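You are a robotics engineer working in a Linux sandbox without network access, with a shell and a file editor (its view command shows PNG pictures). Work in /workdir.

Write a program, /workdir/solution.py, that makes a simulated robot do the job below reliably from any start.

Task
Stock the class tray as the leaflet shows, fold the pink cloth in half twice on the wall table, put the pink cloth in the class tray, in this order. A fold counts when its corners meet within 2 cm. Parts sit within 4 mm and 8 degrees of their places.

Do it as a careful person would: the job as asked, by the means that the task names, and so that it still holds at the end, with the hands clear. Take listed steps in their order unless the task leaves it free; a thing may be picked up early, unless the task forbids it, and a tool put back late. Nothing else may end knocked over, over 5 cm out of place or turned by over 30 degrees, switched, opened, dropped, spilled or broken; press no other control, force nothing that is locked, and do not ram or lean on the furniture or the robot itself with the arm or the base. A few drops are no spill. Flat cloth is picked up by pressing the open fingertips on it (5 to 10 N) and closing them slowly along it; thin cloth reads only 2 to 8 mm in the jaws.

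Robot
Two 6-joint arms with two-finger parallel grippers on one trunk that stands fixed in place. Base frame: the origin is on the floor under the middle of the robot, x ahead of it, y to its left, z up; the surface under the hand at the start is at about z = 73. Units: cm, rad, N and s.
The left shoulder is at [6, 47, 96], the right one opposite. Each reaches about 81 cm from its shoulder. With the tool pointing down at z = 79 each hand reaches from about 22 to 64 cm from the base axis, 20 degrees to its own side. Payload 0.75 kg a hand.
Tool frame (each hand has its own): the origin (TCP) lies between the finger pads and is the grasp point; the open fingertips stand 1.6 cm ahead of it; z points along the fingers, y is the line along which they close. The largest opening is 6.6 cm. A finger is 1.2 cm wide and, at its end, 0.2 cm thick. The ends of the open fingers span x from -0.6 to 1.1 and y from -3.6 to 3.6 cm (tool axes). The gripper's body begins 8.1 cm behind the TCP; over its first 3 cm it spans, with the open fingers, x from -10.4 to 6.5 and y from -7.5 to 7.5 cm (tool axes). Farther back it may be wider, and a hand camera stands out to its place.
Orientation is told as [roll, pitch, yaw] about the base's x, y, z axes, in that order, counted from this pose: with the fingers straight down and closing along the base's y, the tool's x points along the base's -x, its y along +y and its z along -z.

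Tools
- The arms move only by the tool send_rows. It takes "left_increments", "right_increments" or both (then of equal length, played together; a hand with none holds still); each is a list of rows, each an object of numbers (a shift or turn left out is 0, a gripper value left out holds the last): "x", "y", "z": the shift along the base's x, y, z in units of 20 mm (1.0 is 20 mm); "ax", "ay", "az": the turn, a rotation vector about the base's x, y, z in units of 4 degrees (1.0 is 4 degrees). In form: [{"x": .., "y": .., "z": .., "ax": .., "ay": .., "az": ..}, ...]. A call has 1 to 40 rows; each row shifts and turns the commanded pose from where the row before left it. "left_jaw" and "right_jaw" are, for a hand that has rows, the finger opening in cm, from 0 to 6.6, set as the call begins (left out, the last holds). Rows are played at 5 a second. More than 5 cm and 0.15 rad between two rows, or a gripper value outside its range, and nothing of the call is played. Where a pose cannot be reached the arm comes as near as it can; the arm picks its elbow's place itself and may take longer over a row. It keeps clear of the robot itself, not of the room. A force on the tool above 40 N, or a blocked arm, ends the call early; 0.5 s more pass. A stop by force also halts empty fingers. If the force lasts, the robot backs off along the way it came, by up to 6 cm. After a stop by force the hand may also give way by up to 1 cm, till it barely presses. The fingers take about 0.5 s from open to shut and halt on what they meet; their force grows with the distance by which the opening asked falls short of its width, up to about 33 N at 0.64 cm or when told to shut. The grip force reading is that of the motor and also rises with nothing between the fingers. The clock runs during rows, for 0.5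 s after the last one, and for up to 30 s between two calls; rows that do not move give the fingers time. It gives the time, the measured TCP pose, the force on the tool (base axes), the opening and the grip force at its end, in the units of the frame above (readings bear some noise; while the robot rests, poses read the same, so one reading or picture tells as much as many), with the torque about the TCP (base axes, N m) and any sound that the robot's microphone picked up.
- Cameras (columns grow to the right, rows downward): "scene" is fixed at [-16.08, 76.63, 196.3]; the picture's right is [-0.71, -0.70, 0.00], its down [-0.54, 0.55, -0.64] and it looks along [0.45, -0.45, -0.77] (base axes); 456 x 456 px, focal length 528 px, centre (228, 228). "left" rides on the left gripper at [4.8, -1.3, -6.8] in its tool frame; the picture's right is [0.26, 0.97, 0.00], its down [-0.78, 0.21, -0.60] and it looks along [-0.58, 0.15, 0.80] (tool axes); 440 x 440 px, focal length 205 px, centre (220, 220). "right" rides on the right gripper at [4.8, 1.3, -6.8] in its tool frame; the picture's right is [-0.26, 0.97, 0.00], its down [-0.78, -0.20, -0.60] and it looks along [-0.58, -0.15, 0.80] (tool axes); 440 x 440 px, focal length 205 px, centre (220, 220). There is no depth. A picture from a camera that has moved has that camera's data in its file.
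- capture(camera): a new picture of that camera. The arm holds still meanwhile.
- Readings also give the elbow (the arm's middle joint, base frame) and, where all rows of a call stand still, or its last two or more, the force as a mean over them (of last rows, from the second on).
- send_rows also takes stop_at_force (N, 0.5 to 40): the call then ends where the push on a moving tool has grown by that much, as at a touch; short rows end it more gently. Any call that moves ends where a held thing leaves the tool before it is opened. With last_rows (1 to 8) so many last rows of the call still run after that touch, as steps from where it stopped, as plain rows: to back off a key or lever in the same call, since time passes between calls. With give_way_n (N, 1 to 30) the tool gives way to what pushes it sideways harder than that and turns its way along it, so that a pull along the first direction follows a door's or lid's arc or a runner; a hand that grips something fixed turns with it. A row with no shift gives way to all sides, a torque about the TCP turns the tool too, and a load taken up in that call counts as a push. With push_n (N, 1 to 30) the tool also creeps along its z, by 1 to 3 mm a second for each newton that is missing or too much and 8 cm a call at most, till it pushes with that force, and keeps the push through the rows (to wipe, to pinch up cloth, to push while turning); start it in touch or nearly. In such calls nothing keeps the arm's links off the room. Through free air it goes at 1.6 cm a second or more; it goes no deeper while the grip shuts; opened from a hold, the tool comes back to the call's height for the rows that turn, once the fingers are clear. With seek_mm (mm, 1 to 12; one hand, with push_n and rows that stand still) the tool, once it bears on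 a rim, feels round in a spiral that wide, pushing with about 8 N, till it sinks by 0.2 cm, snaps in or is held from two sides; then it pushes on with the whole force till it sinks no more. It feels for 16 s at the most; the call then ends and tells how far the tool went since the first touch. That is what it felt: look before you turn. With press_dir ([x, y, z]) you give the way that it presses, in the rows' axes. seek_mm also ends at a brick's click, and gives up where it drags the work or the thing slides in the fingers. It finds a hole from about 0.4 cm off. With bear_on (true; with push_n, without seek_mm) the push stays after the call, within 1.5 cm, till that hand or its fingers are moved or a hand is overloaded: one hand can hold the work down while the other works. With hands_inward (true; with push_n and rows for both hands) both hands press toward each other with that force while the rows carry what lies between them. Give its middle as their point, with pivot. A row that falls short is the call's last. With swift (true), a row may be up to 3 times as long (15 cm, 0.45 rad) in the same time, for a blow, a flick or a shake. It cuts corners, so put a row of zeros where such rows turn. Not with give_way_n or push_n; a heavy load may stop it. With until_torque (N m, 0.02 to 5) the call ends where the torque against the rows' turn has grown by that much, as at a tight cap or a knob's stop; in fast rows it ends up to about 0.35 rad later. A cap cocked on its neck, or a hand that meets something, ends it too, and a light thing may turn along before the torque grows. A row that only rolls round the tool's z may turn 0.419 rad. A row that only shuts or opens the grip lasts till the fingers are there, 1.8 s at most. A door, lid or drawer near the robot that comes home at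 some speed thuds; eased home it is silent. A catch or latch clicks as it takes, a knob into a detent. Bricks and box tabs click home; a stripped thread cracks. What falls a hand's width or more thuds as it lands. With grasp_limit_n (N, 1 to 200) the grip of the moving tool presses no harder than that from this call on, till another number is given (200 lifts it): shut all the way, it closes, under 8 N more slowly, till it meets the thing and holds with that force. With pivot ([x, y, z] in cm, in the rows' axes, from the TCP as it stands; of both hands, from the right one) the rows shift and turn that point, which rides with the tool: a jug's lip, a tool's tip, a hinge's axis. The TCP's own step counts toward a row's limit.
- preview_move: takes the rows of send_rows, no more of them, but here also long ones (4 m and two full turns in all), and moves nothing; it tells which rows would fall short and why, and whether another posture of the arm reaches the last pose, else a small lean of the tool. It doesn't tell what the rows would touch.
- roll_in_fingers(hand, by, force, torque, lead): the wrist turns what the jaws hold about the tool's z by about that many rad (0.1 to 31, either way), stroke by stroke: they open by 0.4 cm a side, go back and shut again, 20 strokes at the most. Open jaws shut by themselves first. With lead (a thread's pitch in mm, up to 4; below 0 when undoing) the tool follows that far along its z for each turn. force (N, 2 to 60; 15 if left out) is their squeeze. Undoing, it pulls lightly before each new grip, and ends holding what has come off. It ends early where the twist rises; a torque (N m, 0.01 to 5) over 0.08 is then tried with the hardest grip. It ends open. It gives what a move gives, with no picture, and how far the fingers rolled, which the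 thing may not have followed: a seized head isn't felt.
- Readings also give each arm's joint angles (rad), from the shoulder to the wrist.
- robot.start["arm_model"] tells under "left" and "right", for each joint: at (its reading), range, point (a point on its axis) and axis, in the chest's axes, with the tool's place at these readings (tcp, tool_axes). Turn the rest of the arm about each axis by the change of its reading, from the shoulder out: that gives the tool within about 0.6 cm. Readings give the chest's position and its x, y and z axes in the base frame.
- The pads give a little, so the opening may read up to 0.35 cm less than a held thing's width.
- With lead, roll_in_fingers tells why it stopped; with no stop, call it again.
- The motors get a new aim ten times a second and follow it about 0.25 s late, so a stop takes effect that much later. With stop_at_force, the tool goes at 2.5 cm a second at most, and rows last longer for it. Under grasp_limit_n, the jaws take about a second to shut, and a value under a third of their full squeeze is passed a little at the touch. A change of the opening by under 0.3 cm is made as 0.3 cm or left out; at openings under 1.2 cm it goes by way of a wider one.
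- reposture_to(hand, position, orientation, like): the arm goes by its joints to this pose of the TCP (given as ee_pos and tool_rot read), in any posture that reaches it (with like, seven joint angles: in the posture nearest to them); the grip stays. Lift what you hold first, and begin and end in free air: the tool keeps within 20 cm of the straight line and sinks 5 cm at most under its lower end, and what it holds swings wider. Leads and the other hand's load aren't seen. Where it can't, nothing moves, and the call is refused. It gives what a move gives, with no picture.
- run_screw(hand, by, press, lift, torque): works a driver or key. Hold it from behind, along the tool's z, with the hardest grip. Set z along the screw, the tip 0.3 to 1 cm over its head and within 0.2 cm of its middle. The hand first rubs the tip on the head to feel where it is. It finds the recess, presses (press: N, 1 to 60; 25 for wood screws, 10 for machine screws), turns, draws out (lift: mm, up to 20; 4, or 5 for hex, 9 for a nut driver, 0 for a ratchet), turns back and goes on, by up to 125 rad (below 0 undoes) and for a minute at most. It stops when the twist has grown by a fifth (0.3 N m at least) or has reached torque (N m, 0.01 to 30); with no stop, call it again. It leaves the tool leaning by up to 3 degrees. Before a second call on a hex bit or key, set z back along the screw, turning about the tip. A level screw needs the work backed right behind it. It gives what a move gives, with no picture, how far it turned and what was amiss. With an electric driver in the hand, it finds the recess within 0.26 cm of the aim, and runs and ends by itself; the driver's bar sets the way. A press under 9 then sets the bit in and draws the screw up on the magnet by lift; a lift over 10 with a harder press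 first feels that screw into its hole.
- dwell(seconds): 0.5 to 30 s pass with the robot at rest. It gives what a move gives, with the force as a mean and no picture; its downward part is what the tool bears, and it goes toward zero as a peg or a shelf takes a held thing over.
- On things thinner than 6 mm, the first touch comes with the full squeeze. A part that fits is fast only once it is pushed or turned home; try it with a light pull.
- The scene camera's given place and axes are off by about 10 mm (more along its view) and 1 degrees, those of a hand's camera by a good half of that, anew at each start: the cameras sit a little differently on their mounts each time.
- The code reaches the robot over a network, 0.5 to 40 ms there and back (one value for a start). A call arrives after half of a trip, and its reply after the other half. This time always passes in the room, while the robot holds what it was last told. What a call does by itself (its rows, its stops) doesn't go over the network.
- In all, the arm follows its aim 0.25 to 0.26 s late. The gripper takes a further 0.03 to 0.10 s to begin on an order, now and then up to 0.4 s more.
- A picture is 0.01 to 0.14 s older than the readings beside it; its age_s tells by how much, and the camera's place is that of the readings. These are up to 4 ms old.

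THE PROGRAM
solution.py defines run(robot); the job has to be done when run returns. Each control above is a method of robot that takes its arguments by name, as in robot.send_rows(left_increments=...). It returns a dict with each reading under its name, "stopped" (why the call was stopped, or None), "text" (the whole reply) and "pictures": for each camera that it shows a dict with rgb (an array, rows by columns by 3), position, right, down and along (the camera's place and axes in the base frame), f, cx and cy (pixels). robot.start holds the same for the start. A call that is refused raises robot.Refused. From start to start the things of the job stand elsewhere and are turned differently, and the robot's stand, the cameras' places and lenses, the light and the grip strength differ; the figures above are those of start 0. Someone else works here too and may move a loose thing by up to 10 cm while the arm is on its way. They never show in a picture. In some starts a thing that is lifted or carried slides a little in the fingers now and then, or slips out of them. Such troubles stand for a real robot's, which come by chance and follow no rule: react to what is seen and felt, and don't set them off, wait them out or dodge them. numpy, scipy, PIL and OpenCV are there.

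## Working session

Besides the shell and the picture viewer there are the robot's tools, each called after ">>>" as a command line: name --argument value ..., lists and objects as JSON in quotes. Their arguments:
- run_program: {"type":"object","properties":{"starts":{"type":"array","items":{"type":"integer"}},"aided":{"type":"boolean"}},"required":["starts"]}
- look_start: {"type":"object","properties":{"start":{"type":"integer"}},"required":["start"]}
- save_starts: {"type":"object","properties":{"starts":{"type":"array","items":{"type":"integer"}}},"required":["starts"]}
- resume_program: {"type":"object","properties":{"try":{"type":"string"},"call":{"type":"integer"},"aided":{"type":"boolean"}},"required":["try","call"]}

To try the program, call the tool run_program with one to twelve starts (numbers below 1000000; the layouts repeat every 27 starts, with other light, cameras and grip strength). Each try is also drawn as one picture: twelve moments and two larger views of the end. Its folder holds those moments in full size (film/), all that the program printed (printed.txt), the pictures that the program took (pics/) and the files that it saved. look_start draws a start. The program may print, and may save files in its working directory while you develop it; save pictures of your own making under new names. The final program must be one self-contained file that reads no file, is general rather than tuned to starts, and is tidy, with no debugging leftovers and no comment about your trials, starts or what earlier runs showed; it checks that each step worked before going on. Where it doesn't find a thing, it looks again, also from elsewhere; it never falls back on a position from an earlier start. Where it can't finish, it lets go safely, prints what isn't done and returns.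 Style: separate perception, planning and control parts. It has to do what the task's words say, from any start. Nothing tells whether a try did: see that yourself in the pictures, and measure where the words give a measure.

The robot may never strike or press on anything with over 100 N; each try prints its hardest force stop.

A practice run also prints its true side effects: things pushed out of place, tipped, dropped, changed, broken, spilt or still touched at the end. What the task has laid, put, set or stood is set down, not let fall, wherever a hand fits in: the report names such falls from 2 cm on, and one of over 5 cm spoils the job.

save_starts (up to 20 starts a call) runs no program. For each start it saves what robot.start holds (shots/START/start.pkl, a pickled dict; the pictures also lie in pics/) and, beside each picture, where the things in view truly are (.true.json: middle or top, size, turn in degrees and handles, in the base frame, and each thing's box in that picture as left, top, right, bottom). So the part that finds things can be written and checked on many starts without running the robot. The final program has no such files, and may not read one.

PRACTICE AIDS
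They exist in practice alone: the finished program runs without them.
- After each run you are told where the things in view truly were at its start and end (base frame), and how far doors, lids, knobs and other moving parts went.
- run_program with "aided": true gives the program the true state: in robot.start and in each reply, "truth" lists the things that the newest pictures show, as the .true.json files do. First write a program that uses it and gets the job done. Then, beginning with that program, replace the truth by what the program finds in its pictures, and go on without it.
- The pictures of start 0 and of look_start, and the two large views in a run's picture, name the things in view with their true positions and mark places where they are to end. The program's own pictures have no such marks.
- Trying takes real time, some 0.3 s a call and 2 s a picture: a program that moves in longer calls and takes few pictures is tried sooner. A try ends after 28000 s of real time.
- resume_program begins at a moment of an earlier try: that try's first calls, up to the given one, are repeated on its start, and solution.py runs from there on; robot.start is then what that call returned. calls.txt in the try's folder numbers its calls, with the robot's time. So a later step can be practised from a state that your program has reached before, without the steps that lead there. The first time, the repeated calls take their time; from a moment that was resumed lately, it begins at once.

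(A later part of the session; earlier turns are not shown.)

```bash
cd /workdir; wc -l src/*.py; cat src/d_parts.py
```

```text
   212 src/a_head.py
   167 src/b_view.py
   172 src/c_cloth.py
   316 src/d_parts.py
   201 src/e_room.py
   297 src/h_plan.py
   166 src/i_fold.py
   249 src/m_arm.py
   169 src/p_job.py
   268 src/q_stock.py
   268 src/r_fold.py
    35 src/w_run.py
  2520 total
# ======================================================================================
# Perception: spools, tubes and pots
# ======================================================================================

@dataclass(frozen=True)
class Kind:
    """A round thing: sections (radius, from, to) along its axis, and circles drawn on its faces."""
    name: str
    sections: tuple
    circles: tuple = ()

    @property
    def radius(self):
        return self.sections[-1][0]

    @property
    def half(self):
        return self.sections[-1][2]


SPOOL = Kind("spool", ((2.28, -0.9, 0.9),), (1.105, 0.47))
TUBE = Kind("tube", ((0.77, -3.4, 2.0), (0.873, 2.0, 3.4)))
POT = Kind("pot", ((1.23, -2.1, 0.85), (1.33, 0.85, 2.1)))


@dataclass(eq=False)
class Part:
    """`tone` is brightness against the table, redness and blueness; `place` is the foot's in the tray."""
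    colour: str
    kind: Kind
    tone: tuple
    place: tuple
    centre: np.ndarray = None
    axis: np.ndarray = None
    fit: float = 0.0

    def __str__(self):
        return f"{self.colour} {self.kind.name}"

    @property
    def foot(self):
        return self.centre - self.kind.half * self.axis

    @property
    def upright(self):
        return self.axis[2] > 0.8

    def solids(self):
        return [Cylinder(self.centre, self.axis, *section) for section in self.kind.sections]

    def hull(self, margin=0.0):
        rim = (self.kind.radius + margin) * circle(12)[:, :2] @ across(self.axis)
        return np.vstack([self.centre + rim + end * (self.kind.half + margin) * self.axis for end in (-1, 0, 1)])

    def moved(self, pose):
        return replace(self, centre=pose(self.centre), axis=pose.R @ self.axis)


def leaflet_parts():
    """The parts in the leaflet's order; places are (toward the rack, left, up) from the tray's middle."""
    return [Part("purple", POT, (-0.15, 0.44, 0.73), (14.03, 2.19, 0.5)),
            Part("brown", POT, (-0.5, 0.35, -0.26), (14.03, -2.19, 0.5)),
            Part("green", SPOOL, (-0.45, -0.64, -0.46), (13.54, 7.8, 0.5)),
            Part("white", SPOOL, (0.45, 0.02, 0.02), (13.54, -7.8, 0.5)),
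            Part("red", SPOOL, (-0.45, 1.09, 0.13), (13.54, 7.8, 2.3)),
            Part("yellow", SPOOL, (0.0, 0.17, -1.18), (13.54, -7.8, 2.3)),
            Part("grey", SPOOL, (0.05, 0.0, 0.07), (13.54, 7.8, 4.1)),
            Part("black", TUBE, (-1.0, 0.0, 0.07), (8.26, 6.9, 0.5)),
            Part("orange", TUBE, (-0.1, 0.53, -0.75), (8.26, 2.3, 0.5)),
            Part("cream", TUBE, (0.4, 0.05, -0.13), (8.26, -2.3, 0.5)),
            Part("pink", TUBE, (0.3, 0.46, 0.26), (8.26, -6.9, 0.5))]


def tones(rgb):
    logs = np.log(rgb + np.float32(6))
    return np.stack([logs.mean(-1), *chroma(rgb)], -1)


class TopView:
    """Views merged on one level as if seen from above; only what lies on that level comes out sharp."""

    CELL = 0.2

    def __init__(self, views, low, high, z):
        xs, ys = (np.arange(a, b, self.CELL) for a, b in zip(low[:2], high[:2]))
        self.points = np.stack([*np.meshgrid(xs, ys, indexing="ij"), np.full((len(xs), len(ys)), z)], -1)
        layers = []
        for view in views:
            pixels, distance = view.project(self.points), norm(self.points - view.camera.p, axis=2)
            seen = view.sees(pixels) & (distance < 55) & (view.camera.p[2] - z > 0.35 * distance)
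            layers.append(np.where(seen[..., None], tones(view.sample(pixels)), np.float32(np.inf)))
        layers = np.array(layers)
        self.count = np.isfinite(layers[..., 0]).sum(0)
        rough = self.median(layers)
        for layer in layers:
            seen = np.isfinite(layer[..., 0])
            if seen.sum() > 100:
                layer[..., 0] -= np.median(layer[seen, 0] - rough[seen, 0])
        self.tones = self.median(layers)
        self.tones[..., 0] -= np.median(self.tones[self.count > 0, 0]) if self.count.any() else 0

    def median(self, layers):
        ordered, count = np.sort(layers, 0), np.maximum(self.count, 1)[None, ..., None]
        both = np.take_along_axis(ordered, (count - 1) // 2, 0) + np.take_along_axis(ordered, count // 2, 0)
        return np.where(self.count[..., None] > 0, both[0] / 2, np.float32(0))

    def around(self, offsets):
        """The tones at these offsets from every cell."""
        rows, columns = self.count.shape
        padded = np.pad(self.tones, ((25, 25), (25, 25), (0, 0)), "edge")
        return np.array([padded[i:i + rows, j:j + columns] for i, j in np.round(offsets[:, :2] / self.CELL).astype(int) + 25])

    def patches(self, inner, outer):
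        """How much each cell looks like the middle of an even patch that stands out, and the patch's tone."""
        inside, weights = self.around(inner), np.float32([1, 1.5, 1.5])
        tone = inside.mean(0)
        uneven = (abs(inside - tone) @ weights).mean(0)
        contrast = np.sqrt(np.minimum(abs(self.around(outer) - tone) @ weights, 0.8)).mean(0)
        return np.where(self.count > 0, contrast - 0.8 * np.sqrt(uneven), -9), tone


def part_outline(part, eye):
    """Edge points seen from the eye: tangents, directions out of the part, and how they move if its body swells."""
    axis, sides = part.axis, across(part.axis)
    height = (eye - part.centre) @ axis
    away = eye - part.centre - height * axis
    spokes = circle(24)[:, :2] @ sides
    edges = []
    for radius, low, high in part.kind.sections:
        clear = radius < part.kind.radius
        for level, facing in ((low, -1), (high, 1)):
            if abs(level) == part.kind.half:
                open_face = (height - level) * facing > 0
                rim = spokes if open_face else spokes[spokes @ away > 1.2 * radius]
                outward = rim if open_face else np.tile(facing * axis, (len(rim), 1))
                edges += [(part.centre + level * axis + r * rim, np.cross(axis, rim), outward, clear * rim)
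                          for r in (radius, *part.kind.circles[:2 * int(open_face)])]
        if norm(away) > 1.5 * radius:
            levels = np.arange(low + 0.25, high - 0.1, 0.35)[:, None] * axis
            for turn in np.array([1, -1]) * acos(radius / norm(away)):
                side = np.tile(rot(axis * turn) @ unit(away), (len(levels), 1))
                edges.append((part.centre + levels + radius * side, np.tile(axis, (len(levels), 1)), side, clear * side))
    return [np.vstack(column) for column in zip(*edges)]


def part_edges(part, swell, view, reach):
    """How far each edge point is from the nearest edge in the picture, and how it moves with the part."""
    points, tangents, outward, swelling = part_outline(part, view.camera.p)
    points = points + swell * swelling
    pixels, normals = view.normals(points, tangents, outward)
    seen = view.sees(pixels)
    if seen.sum() < 8:
        return np.zeros((0, 7)), np.zeros(0), np.zeros(0)
    points, pixels, normals, swelling = points[seen], pixels[seen], normals[seen], swelling[seen]
    profiles = view.profiles(pixels, normals, reach)
    steepness = norm(rises(profiles), axis=2) / (profiles.mean((1, 2))[:, None] + 30)
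    misses, strength = peaks(steepness, reach)
    slopes = view.slopes(points, normals)
    return (np.c_[slopes, np.cross(points - part.centre, slopes), (slopes * swelling).sum(1)], misses,
            np.clip((strength - 0.03) / 0.08, 0, 1))


def fit_part(part, views, stiffness, reaches=(4, 3, 2, 2)):
    """The part moved onto its edges; `stiffness` holds it back in x, y, z and in turning about them.

    The clear body of a tube or pot looks thinner or thicker with the light, so its width is fitted too.
    """
    start, total = part, np.zeros(7)
    for reach in reaches:
        slopes, misses, weights = (np.concatenate(c) for c in zip(*[part_edges(part, total[6], v, reach) for v in views]))
        if len(misses) < 12:
            return replace(start, fit=0.0)
        step = robust_step(slopes, misses, weights / len(views), reach / 4, [*stiffness, 12 * reach], -total)
        total += step
        part = replace(start, centre=start.centre + total[:3], axis=rot(total[3:6]) @ start.axis)
    return replace(part, fit=np.mean(weights * np.exp(-0.5 * ((misses - slopes @ step) / 0.8) ** 2)))


def freedom(part):
    """How stiffly a resting part is held to its guess while it is fitted."""
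    if not part.upright:
        return [0.5, 0.5, 3, 20, 20, 1]
    return [0.5, 0.5, 3] + [10 if part.kind is SPOOL else 60] * 3


def likeness(tone, part, shade=0.0, spread=0.25):
    """How like the part's a tone is, from 0 to 1; strong colours may come out paler or deeper."""
    hue = np.array(part.tone[1:])
    miss = tone[..., 1:] - hue
    along = miss @ unit(hue)
    squares = (np.maximum((miss ** 2).sum(-1) - along ** 2, 0) / (0.05 + 0.05 * norm(hue)) ** 2
               + (along / (0.05 + 0.2 * norm(hue))) ** 2 + ((tone[..., 0] - part.tone[0] + shade) / spread) ** 2)
    return np.exp(-squares / 8)


def surface_likeness(part, views):
    """How well the surfaces that face the cameras have the part's colour."""
    kind, values = part.kind, []
    for view in views:
        toward = unit(view.camera.p - part.centre)
        facing = toward @ part.axis
        face = part.centre + np.sign(facing) * kind.half * part.axis
        spokes = circle(8)[:, :2] @ across(part.axis)
        side = (part.centre + 0.9 * kind.radius * unit(toward - facing * part.axis)
                + np.linspace(-0.8, 0.8, 8)[:, None] * kind.half * part.axis)
        level, spread = tones(np.median(view.rgb[::8, ::8][view.free[::8, ::8] > 0], 0))[0], 0.45
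        if kind is SPOOL and abs(facing) > 0.4:
            level, spread = np.median(tones(view.sample(view.project(face + 0.85 * spokes)))[:, 0]) - 0.45, 0.12
        for points, shade, shown in ((face + (1.7 if kind is SPOOL else 0.45 * kind.radius) * spokes, 0, abs(facing) > 0.4),
                                     (side, 0.3, abs(facing) < (0.4 if kind is SPOOL else 0.8))):
            pixels = view.project(points)
            if shown:
                values += list(likeness(tones(view.sample(pixels)) - [level, 0, 0], part, shade, spread)[view.sees(pixels)])
    return np.mean(values) if values else 0.0


def likely_places(views, kind, low, high, floors, lying=True):
    """Maps of how well a part of this kind fits, standing and lying: (top view, axis, scores, tones)."""
    radius, maps = kind.radius, []
    for floor in floors:
        top = TopView(views, low, high, floor + 2 * kind.half)
        if kind is SPOOL:
            scores, tone = top.patches(1.7 * circle(12), (radius + 0.5) * circle(16))
            label = top.around(0.85 * circle(8))[..., 0]
            scores += np.clip(label.mean(0) - 2 * label.std(0) - top.tones[..., 0], -0.2, 0.3)
            tone[..., 0] -= label.mean(0) - 0.45
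        else:
            scores, tone = top.patches(np.vstack([(radius - 0.4) * circle(8), np.zeros(3)]), (radius + 0.4) * circle(12))
        maps.append((top.points - kind.half * UP, UP, scores, tone))
    if lying and kind is not SPOOL:
        top = TopView(views, low, high, np.mean(floors) + radius)
        spine = np.linspace(-1, 1, 5) * (kind.half - 0.6)
        inner = np.array([(s, t * (radius - 0.5), 0) for s in spine for t in (-1, 1)])
        outer = np.array([(s, t * (radius + 0.6), 0) for s in spine[::2] for t in (-1, 1)]
                         + [(s * (kind.half + 0.8), t * 0.4, 0) for s in (-1, 1) for t in (-1, 1)])
        for angle in np.arange(12) * pi / 12:
            maps.append((top.points, heading(angle), *top.patches(inner @ rot_z(angle).T, outer @ rot_z(angle).T)))
    return maps


def guesses(part, maps, count=2):
    """The most likely standing and the most likely lying poses of a part."""
    found = {True: [], False: []}
    for points, axis, scores, tone in maps:
        lying = axis[2] < 0.5
        scores = scores * likeness(tone, part, 0.2 * lying, 0.15 if part.kind is SPOOL else 0.3)
        cells = np.argwhere((scores == cv2.dilate(scores, np.ones((9, 9)))) & (scores > 0.05))
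        found[lying] += [replace(part, centre=points[i, j], axis=axis, fit=scores[i, j]) for i, j in cells]
    chosen = []
    for group in found.values():
        kept = []
        for guess in sorted(group, key=lambda g: -g.fit):
            if len(kept) < count and all(norm(guess.centre - other.centre) > 1.5 for other in kept):
                kept.append(guess)
        chosen += kept
    return chosen


def nearest_views(views, point, count=6):
    seeing = [view for view in views if view.sees(view.project(point + circle(4))).sum() > 2]
    return sorted(seeing, key=lambda view: norm(view.camera.p - point))[:count]


def part_quality(part, views):
    return part.fit * surface_likeness(part, views)


def find_part(part, maps, views):
    """The pose of a part that the views bear out best, or None."""
    best, best_score = None, 0.35
    for guess in guesses(part, maps):
        near = nearest_views(views, guess.centre)
        if near:
            reach = max(4, round(0.4 * near[0].f / norm(near[0].camera.p - guess.centre)))
            found = fit_part(guess, near, freedom(guess), (reach, 4, 3, 2, 2))
            score = 0.5 * guess.fit + part_quality(found, near)
            if score > best_score:
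                best, best_score = found, score
    return best if best is None or best.upright else with_cap_found(best, nearest_views(views, best.centre, 3))


def refit_part(part, view, radius):
    """A part that should lie within the radius of where it is thought to be, fitted anew in one view."""
    floor = part.centre[2] - (part.kind.half if part.upright else part.kind.radius)
    maps = [m for m in likely_places([view], part.kind, part.centre - radius, part.centre + radius, [floor], not part.upright)
            if m[1] @ part.axis > 0.95 or m[1] @ part.axis < -0.95]
    starts = [part] + [replace(part, centre=guess.centre) for guess in guesses(part, maps)]
    scale = view.f / norm(view.camera.p - part.centre)
    reaches = [max(2, round(reach * scale)) for reach in (0.5, 0.35, 0.25, 0.15, 0, 0)]
    fits = [fit_part(start, [view], freedom(part), reaches) for start in starts]
    fits = [fit for fit in fits if fit.fit > 0.35 and abs(fit.centre[2] - part.centre[2]) < 0.8]
    best = max(fits, key=lambda fit: part_quality(fit, [view]), default=None)
    return best if best and part_quality(best, [view]) > 0.2 else None


def refit_held(held, view):
    """A part between the fingers, fitted anew; both are in the tool's frame. It may have slid or turned."""
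    inner = copy(view)
    inner.camera = view.tool.inverse() @ view.camera
    best = fit_part(held, [inner], [5, 5, 5, 60, 60, 60], (3, 2, 2))
    if best.fit < max(0.55, held.fit - 0.12):
        starts = [held.moved(Pose([0, 0, 0]).turned([0, turn, 0], PAD).shifted(slide * held.axis))
                  for turn in (-0.3, -0.15, 0, 0.15, 0.3) for slide in (0, -0.5, -1.0)]
        slid = max((fit_part(start, [inner], [1.5, 5, 1.5, 40, 10, 40], (6, 4, 3, 2, 2)) for start in starts),
                   key=lambda part: part.fit)
        if slid.fit > best.fit + 0.1:
            return slid
    return best


def with_cap_found(part, views):
    """A lying part, turned end for end if its wider end is then better matched."""
    ends = [fit_part(replace(part, axis=way * part.axis), views, freedom(part), (3, 2, 2)) for way in (1, -1)]
    return max(ends, key=lambda end: end.fit)
```

```bash
cd /workdir; cat src/q_stock.py
```

```text
# ======================================================================================
# The job: stocking the tray
# ======================================================================================

DIP_JOINTS = [WAIST, SHOULDER, WRIST]
SEARCH_PATTERN = [(0, 0), (0, 0), (-0.15, 0), (0.15, 0), (0, 0.15), (0, -0.15), (0, 0), (-0.25, 0), (0.25, 0)]


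class Stocker:
    """Brings the parts to the tray; the left hand sets each down for the right one in the middle of the table."""

    def __init__(self, station):
        self.station, self.room = station, station.room
        self.left, self.right = station.arms
        self.last_seen = None

    def stock(self, part):
        self.last_seen, troubles = None, []
        for _ in range(14):
            if part.colour not in self.room.parts:
                self.station.look_for(part, self.last_seen)
            try:
                if self.advance(self.room.parts[part.colour]):
                    return
            except Trouble as trouble:
                say('TROUBLE', G['r'].n, part, trouble)  #D
                troubles.append(str(trouble))
                self.room.parts.pop(part.colour, None)
                self.station.let_go()
                if len(troubles) > 5:
                    break
        raise Trouble(troubles[-1] if troubles else f"the {part} could not be stood up")

    def advance(self, part):
        """Take the part one step nearer to its place; true once it sits there."""
        room, self.last_seen = self.room, part.centre
        if room.is_seated(part):
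            room.stocked.append(room.parts.pop(part.colour))
            return True
        if part.upright:
            grasp = plan_closely(plan_carry, self.right.kinematics, room, part, [(0, room.seated(part))], release_heights(part))
            if grasp.pose:
                held = self.pick(self.right, part, grasp)
                return held is not None and self.insert(held)
        if not (self.shift(part, self.relay(part)) or self.clear_way_to(part)):
            raise Trouble(f"no hand can get at the {part}")
        return False

    def shift(self, part, goals):
        """Go to bring a part to one of the goals; false if no hand can."""
        grasps = {arm: plan_closely(plan_carry, arm.kinematics, self.room, part, goals) for arm in self.station.arms}
        arm, grasp = min(grasps.items(), key=lambda choice: choice[1].cost)
        if grasp.pose and self.pick(arm, part, grasp):
            self.put_down(arm, goals)
        return grasp.pose is not None

    def clear_way_to(self, part):
        """Set the nearest neighbour aside on the board."""
        gaps = {other: norm(other.centre - part.centre) for other in self.room.parts.values() if other is not part}
        for other in sorted(gaps, key=gaps.get) if self.room.board else ():
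            if gaps[other] < 14 and self.shift(other, relay_goals(other, spare_spot(self.room, other))):
                return True
        return False

    def relay(self, part):
        """Spools catch in cloth, so they go beside it; tubes and pots go on it, where they cannot roll."""
        if part.kind is SPOOL:
            return relay_goals(part, bare_spot(self.room)[0])
        return relay_goals(part, relay_spot(self.room, [arm.kinematics.shoulder for arm in self.station.arms], part))

    def sight(self, arm, part, radius):
        view = arm.look()
        seen = refit_part(part, view, radius)
        dbg(arm, 'sight', seen or part)  #D
        if seen is None:
            raise Trouble(f"the {part} is not where it was")
        return seen if seen.upright else self.room.settled(with_cap_found(seen, [view]), view.camera.p)

    def pick(self, arm, part, grasp):
        """Take a part and lift it a little; gives it in the tool's frame, or None if the grasp needs new thought."""
        say('pick', arm.side, part, part.centre, part.axis, desc(grasp))  #D
        self.station.travel(arm, grasp.pose.shifted(-5 * grasp.pose.R[:, 2]), jaw=6.6)
        seen = self.sight(arm, part, 3.0)
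        if norm(seen.centre - part.centre) > 1.2 or seen.axis @ part.axis < 0.95:
            self.room.parts[part.colour] = seen
            return None
        pose = grasp.pose.shifted(seen.centre - part.centre)
        arm.move(raised(pose), pose.shifted(3.0 * UP), step=2.0, jaw=grasp.opening)
        seen = self.sight(arm, seen, 1.5)
        pose = grasp.pose.turned(np.cross(part.axis, seen.axis) * (not part.upright), part.centre).shifted(seen.centre - part.centre)
        arm.move(pose.shifted(0.15 * UP), step=1.2)
        for _ in range(2):
            if norm(arm.pose(PAD) - pose(PAD)) > 0.18:
                arm.nudge(PAD, pose(PAD))
        say('  at', arm.pose.p - pose.p)  #D
        arm.jaws(0.0, 6, grasp_limit_n=7)
        arm.jaws(0.0, grasp_limit_n=200)
        say('  width', arm.width, arm.reply[arm.side + '_gripper_force'], arm.pose.p - pose.p)  #D
        held = seen.moved(arm.pose.inverse())
        if not (self.holds(arm, part) and arm.move(arm.pose.shifted(2 * UP), step=1.0)):
            raise Trouble(f"the fingers did not get hold of the {part}")
        arm.load = replace(held, centre=held.centre * [1, 0, 1], axis=unit(held.axis * [1, 0, 1]))
        del self.room.parts[part.colour]
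        return arm.load

    @staticmethod
    def holds(arm, part):
        return abs(arm.width - 2 * part.kind.radius + 0.2) < 0.45

    def carry(self, arm, pose):
        try:
            self.station.travel(arm, pose, arm.load)
        finally:
            self.last_seen = arm.pose.p

    def feel(self, arm, screens=()):
        """Look at the held part, except where things may hide it; gives the view."""
        if not self.holds(arm, arm.load):
            raise Trouble(f"the {arm.load} slipped out of the fingers")
        view = arm.look()
        found = refit_held(arm.load, view.without(screens))
        dbg(arm, 'held', found.moved(view.tool), norm(found.centre - arm.load.centre), found.centre)  #D
        if found.fit > 0.35:
            arm.load = found
        return view

    def put_down(self, arm, goals):
        """Set the held part down without pressing on it."""
        for _ in range(3):
            release = plan_closely(plan_release, arm.kinematics, self.room, arm.load, goals)
            if release.pose is None:
                raise Trouble(f"the {arm.load} cannot be set down as it is held")
            goal = arm.load.moved(release.pose)
            self.carry(arm, release.pose)
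            arm.move(release.pose.shifted(2.5 * UP), step=2.0)
            self.feel(arm)
            pose = min(holding_poses(arm.load, goal, 5), key=lambda pose: pose.gap(release.pose)[1])
            if pose.gap(release.pose)[1] < 0.15:
                break
        arm.move(pose.shifted(0.9 * UP), step=1.0)
        middle = arm.load.centre
        for _ in range(3):
            above = (arm.pose(middle) - goal.centre)[2]
            if above > 0.35:
                arm.nudge(middle, arm.pose(middle) - (above - 0.2) * UP)
        say('  down', arm.pose.p - pose.p, arm.force)  #D
        self.room.parts[goal.colour] = replace(goal, centre=arm.pose(middle) - (arm.pose(middle) - goal.centre) * UP)
        self.station.release(arm, release.opening)

    def refit_tray(self, view, stock, reaches):
        """False if the tray is not where it was."""
        tray = fit_tray(self.room.tray, stock, view.without(self.room.parts.values()), reaches)
        if tray.fit > 0.4:
            self.room.tray = tray
        dbgtray(self.right, tray)  #D
        return tray.fit > 0.4

    def survey(self, reaches=(10, 6, 4, 3, 2, 2), screens=()):
        """Look at the part in the right hand and at the tray behind it."""
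        view = self.feel(self.right, screens)
        return self.refit_tray(view.without([self.right.load.moved(view.tool)]), self.room.stocked, reaches)

    def insert(self, part):
        """Bring the held part into its place; true if it is seen to sit there."""
        arm, room = self.right, self.room
        for aside in SEARCH_PATTERN:
            release = self.hover(part)
            if release.pose is None:
                break
            if self.line_up(aside) and self.dip():
                self.lower(part.place[2] + max((release.pose(arm.load.foot) - room.seated(part).foot)[2], 0.25))
                self.station.release(arm, release.opening)
                return self.check_seat(part)
        self.put_down(arm, self.relay(room.seated(part)))
        return False

    def foot_miss(self):
        """Where the held part's foot is, from the middle of its mouth, in the tray's axes."""
        return self.room.tray.pose.local(self.right.pose(self.right.load.foot)) - mouth_of(self.right.load)

    def lean(self):
        return norm(np.cross(self.right.pose.R @ self.right.load.axis, self.room.tray.pose.R[:, 2]))

    def hover(self, part):
        """Hold the part upright just above its mouth, in a way that will let the fingers go; gives that release."""
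        arm, room, height = self.right, self.room, 0.9
        for _ in range(8):
            release = plan_closely(plan_release, arm.kinematics, room, arm.load, [(0, room.seated(part))], release_heights(part), arm.pose)
            miss = self.foot_miss()
            say('  hover', part, miss, 'lean', degrees(self.lean()), desc(release))  #D
            if release.pose is None:
                break
            turn = arm.pose.gap(release.pose)[1]
            if norm(miss[:2]) < 0.8 and 0.4 < miss[2] < 1.6 and self.lean() < 0.045 and turn < 0.2:
                return release
            if miss[2] < 0.4 and norm(miss[:2]) < 3:
                arm.move(arm.pose.shifted((1.4 - miss[2]) * UP), step=1.0)
            if norm(miss[:2]) > 3 or turn > 0.3:
                self.carry(arm, release.pose)
                if not self.survey((20, 14, 10, 8, 6, 4, 3, 2, 2)):
                    self.station.look_for_tray(arm.load)
            else:
                pose = release.pose.shifted(room.tray.pose(mouth_of(part) + height * UP) - release.pose(arm.load.foot))
                arm.move(pose.shifted(0.8 * UP), pose, step=1.5)
                self.survey()
                height += np.clip(0.9 - self.foot_miss()[2], -0.3, 0.7)
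        return Move()

    def line_up(self, aside):
        """Shift the part until a turn of the shoulder alone would lead its foot into the mouth."""
        arm = self.right
        for _ in range(4):
            for attempt in range(4):
                if self.foot_miss()[2] < 0.15 or self.lean() > 0.075:
                    return False
                turns = arm.turns_to(arm.load.foot, self.room.tray.pose(mouth_of(arm.load) + [*aside, 0]), DIP_JOINTS)
                turns[SHOULDER] = 0.0
                off = norm(arm.kinematics.forward(arm.q + arm.offsets + turns)(arm.load.foot) - arm.pose(arm.load.foot))
                say('    off', off)  #D
                if off < (0.06 if attempt else 0.1):
                    break
                arm.turn(turns)
            if attempt == 0:
                break
            self.survey()
        return True

    def dip(self):
        """Lower the lined-up part; true if its foot is seen to have entered the mouth."""
        arm, part, tray = self.right, self.right.load, self.room.tray.pose
        slant = arm.turns_to(part.foot, tray(mouth_of(part) - 0.4 * UP), DIP_JOINTS) * np.eye(6)[SHOULDER]
        onward = arm.turns_to(part.foot, arm.pose(part.foot) - 0.55 * UP, DIP_JOINTS)
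        arm.turn(slant / 3, slant * 2 / 3, slant, slant, slant + onward, free=False)
        say('  dipped', self.foot_miss(), arm.force)  #D
        if self.foot_miss()[2] > 0.15 or -0.6 < self.foot_miss()[2] < -0.2:
            arm.turn(onward, 1.5 * onward, free=False)
        cup = replace(part, centre=tray(mouth_of(part) + (0.2 - part.kind.half) * UP), axis=tray.R[:, 2])
        self.survey(screens=[] if part.kind is SPOOL else [cup])
        miss = self.foot_miss()
        say('  PECK', part.kind.name, miss, 'IN' if miss[2] < -0.4 and norm(miss[:2]) < 0.55 else 'blocked', arm.force)  #D
        return miss[2] < -0.4 and norm(miss[:2]) < 0.55

    def lower(self, level):
        """Slide the part down its hole or peg until its foot is at this level of the tray."""
        arm, tray = self.right, self.room.tray.pose
        now = arm.load.moved(arm.pose)
        start = arm.pose.turned(np.cross(now.axis, tray.R[:, 2]), now.foot).shifted(tray(np.r_[now.place[:2], level]) - now.foot)
        for _ in range(6):
            height = tray.local(arm.pose(arm.load.foot))[2]
            if height < level + 0.25:
                return
            arm.move(start.shifted(max(height - 2.0 - level, 0) * tray.R[:, 2]), step=0.7)
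            say('  lower', tray.local(arm.pose(arm.load.foot)) - [*arm.load.place[:2], level], arm.force)  #D
            if tray.local(arm.pose(arm.load.foot))[2] > height - 0.1:
                return

    def check_seat(self, part):
        room, view = self.room, self.right.look()
        G['part'] = room.seated(part); G['t'] = None  #D
        self.refit_tray(view.without([room.seated(part)]), room.stocked, (12, 8, 6, 4, 3, 2, 2))
        seen = fit_part(room.seated(part), [view], [8, 8, 8, 40, 40, 40], (4, 3, 2, 2))
        dbg(self.right, 'seated', seen, room.tray.pose.local(seen.foot) - part.place, part_quality(seen, [view]));dbgtray(self.right, room.tray)  #D
        if part_quality(seen, [view]) < 0.15 or not room.is_seated(seen):
            raise Trouble(f"the {part} did not go home")
        room.stocked.append(part)
        return True
```

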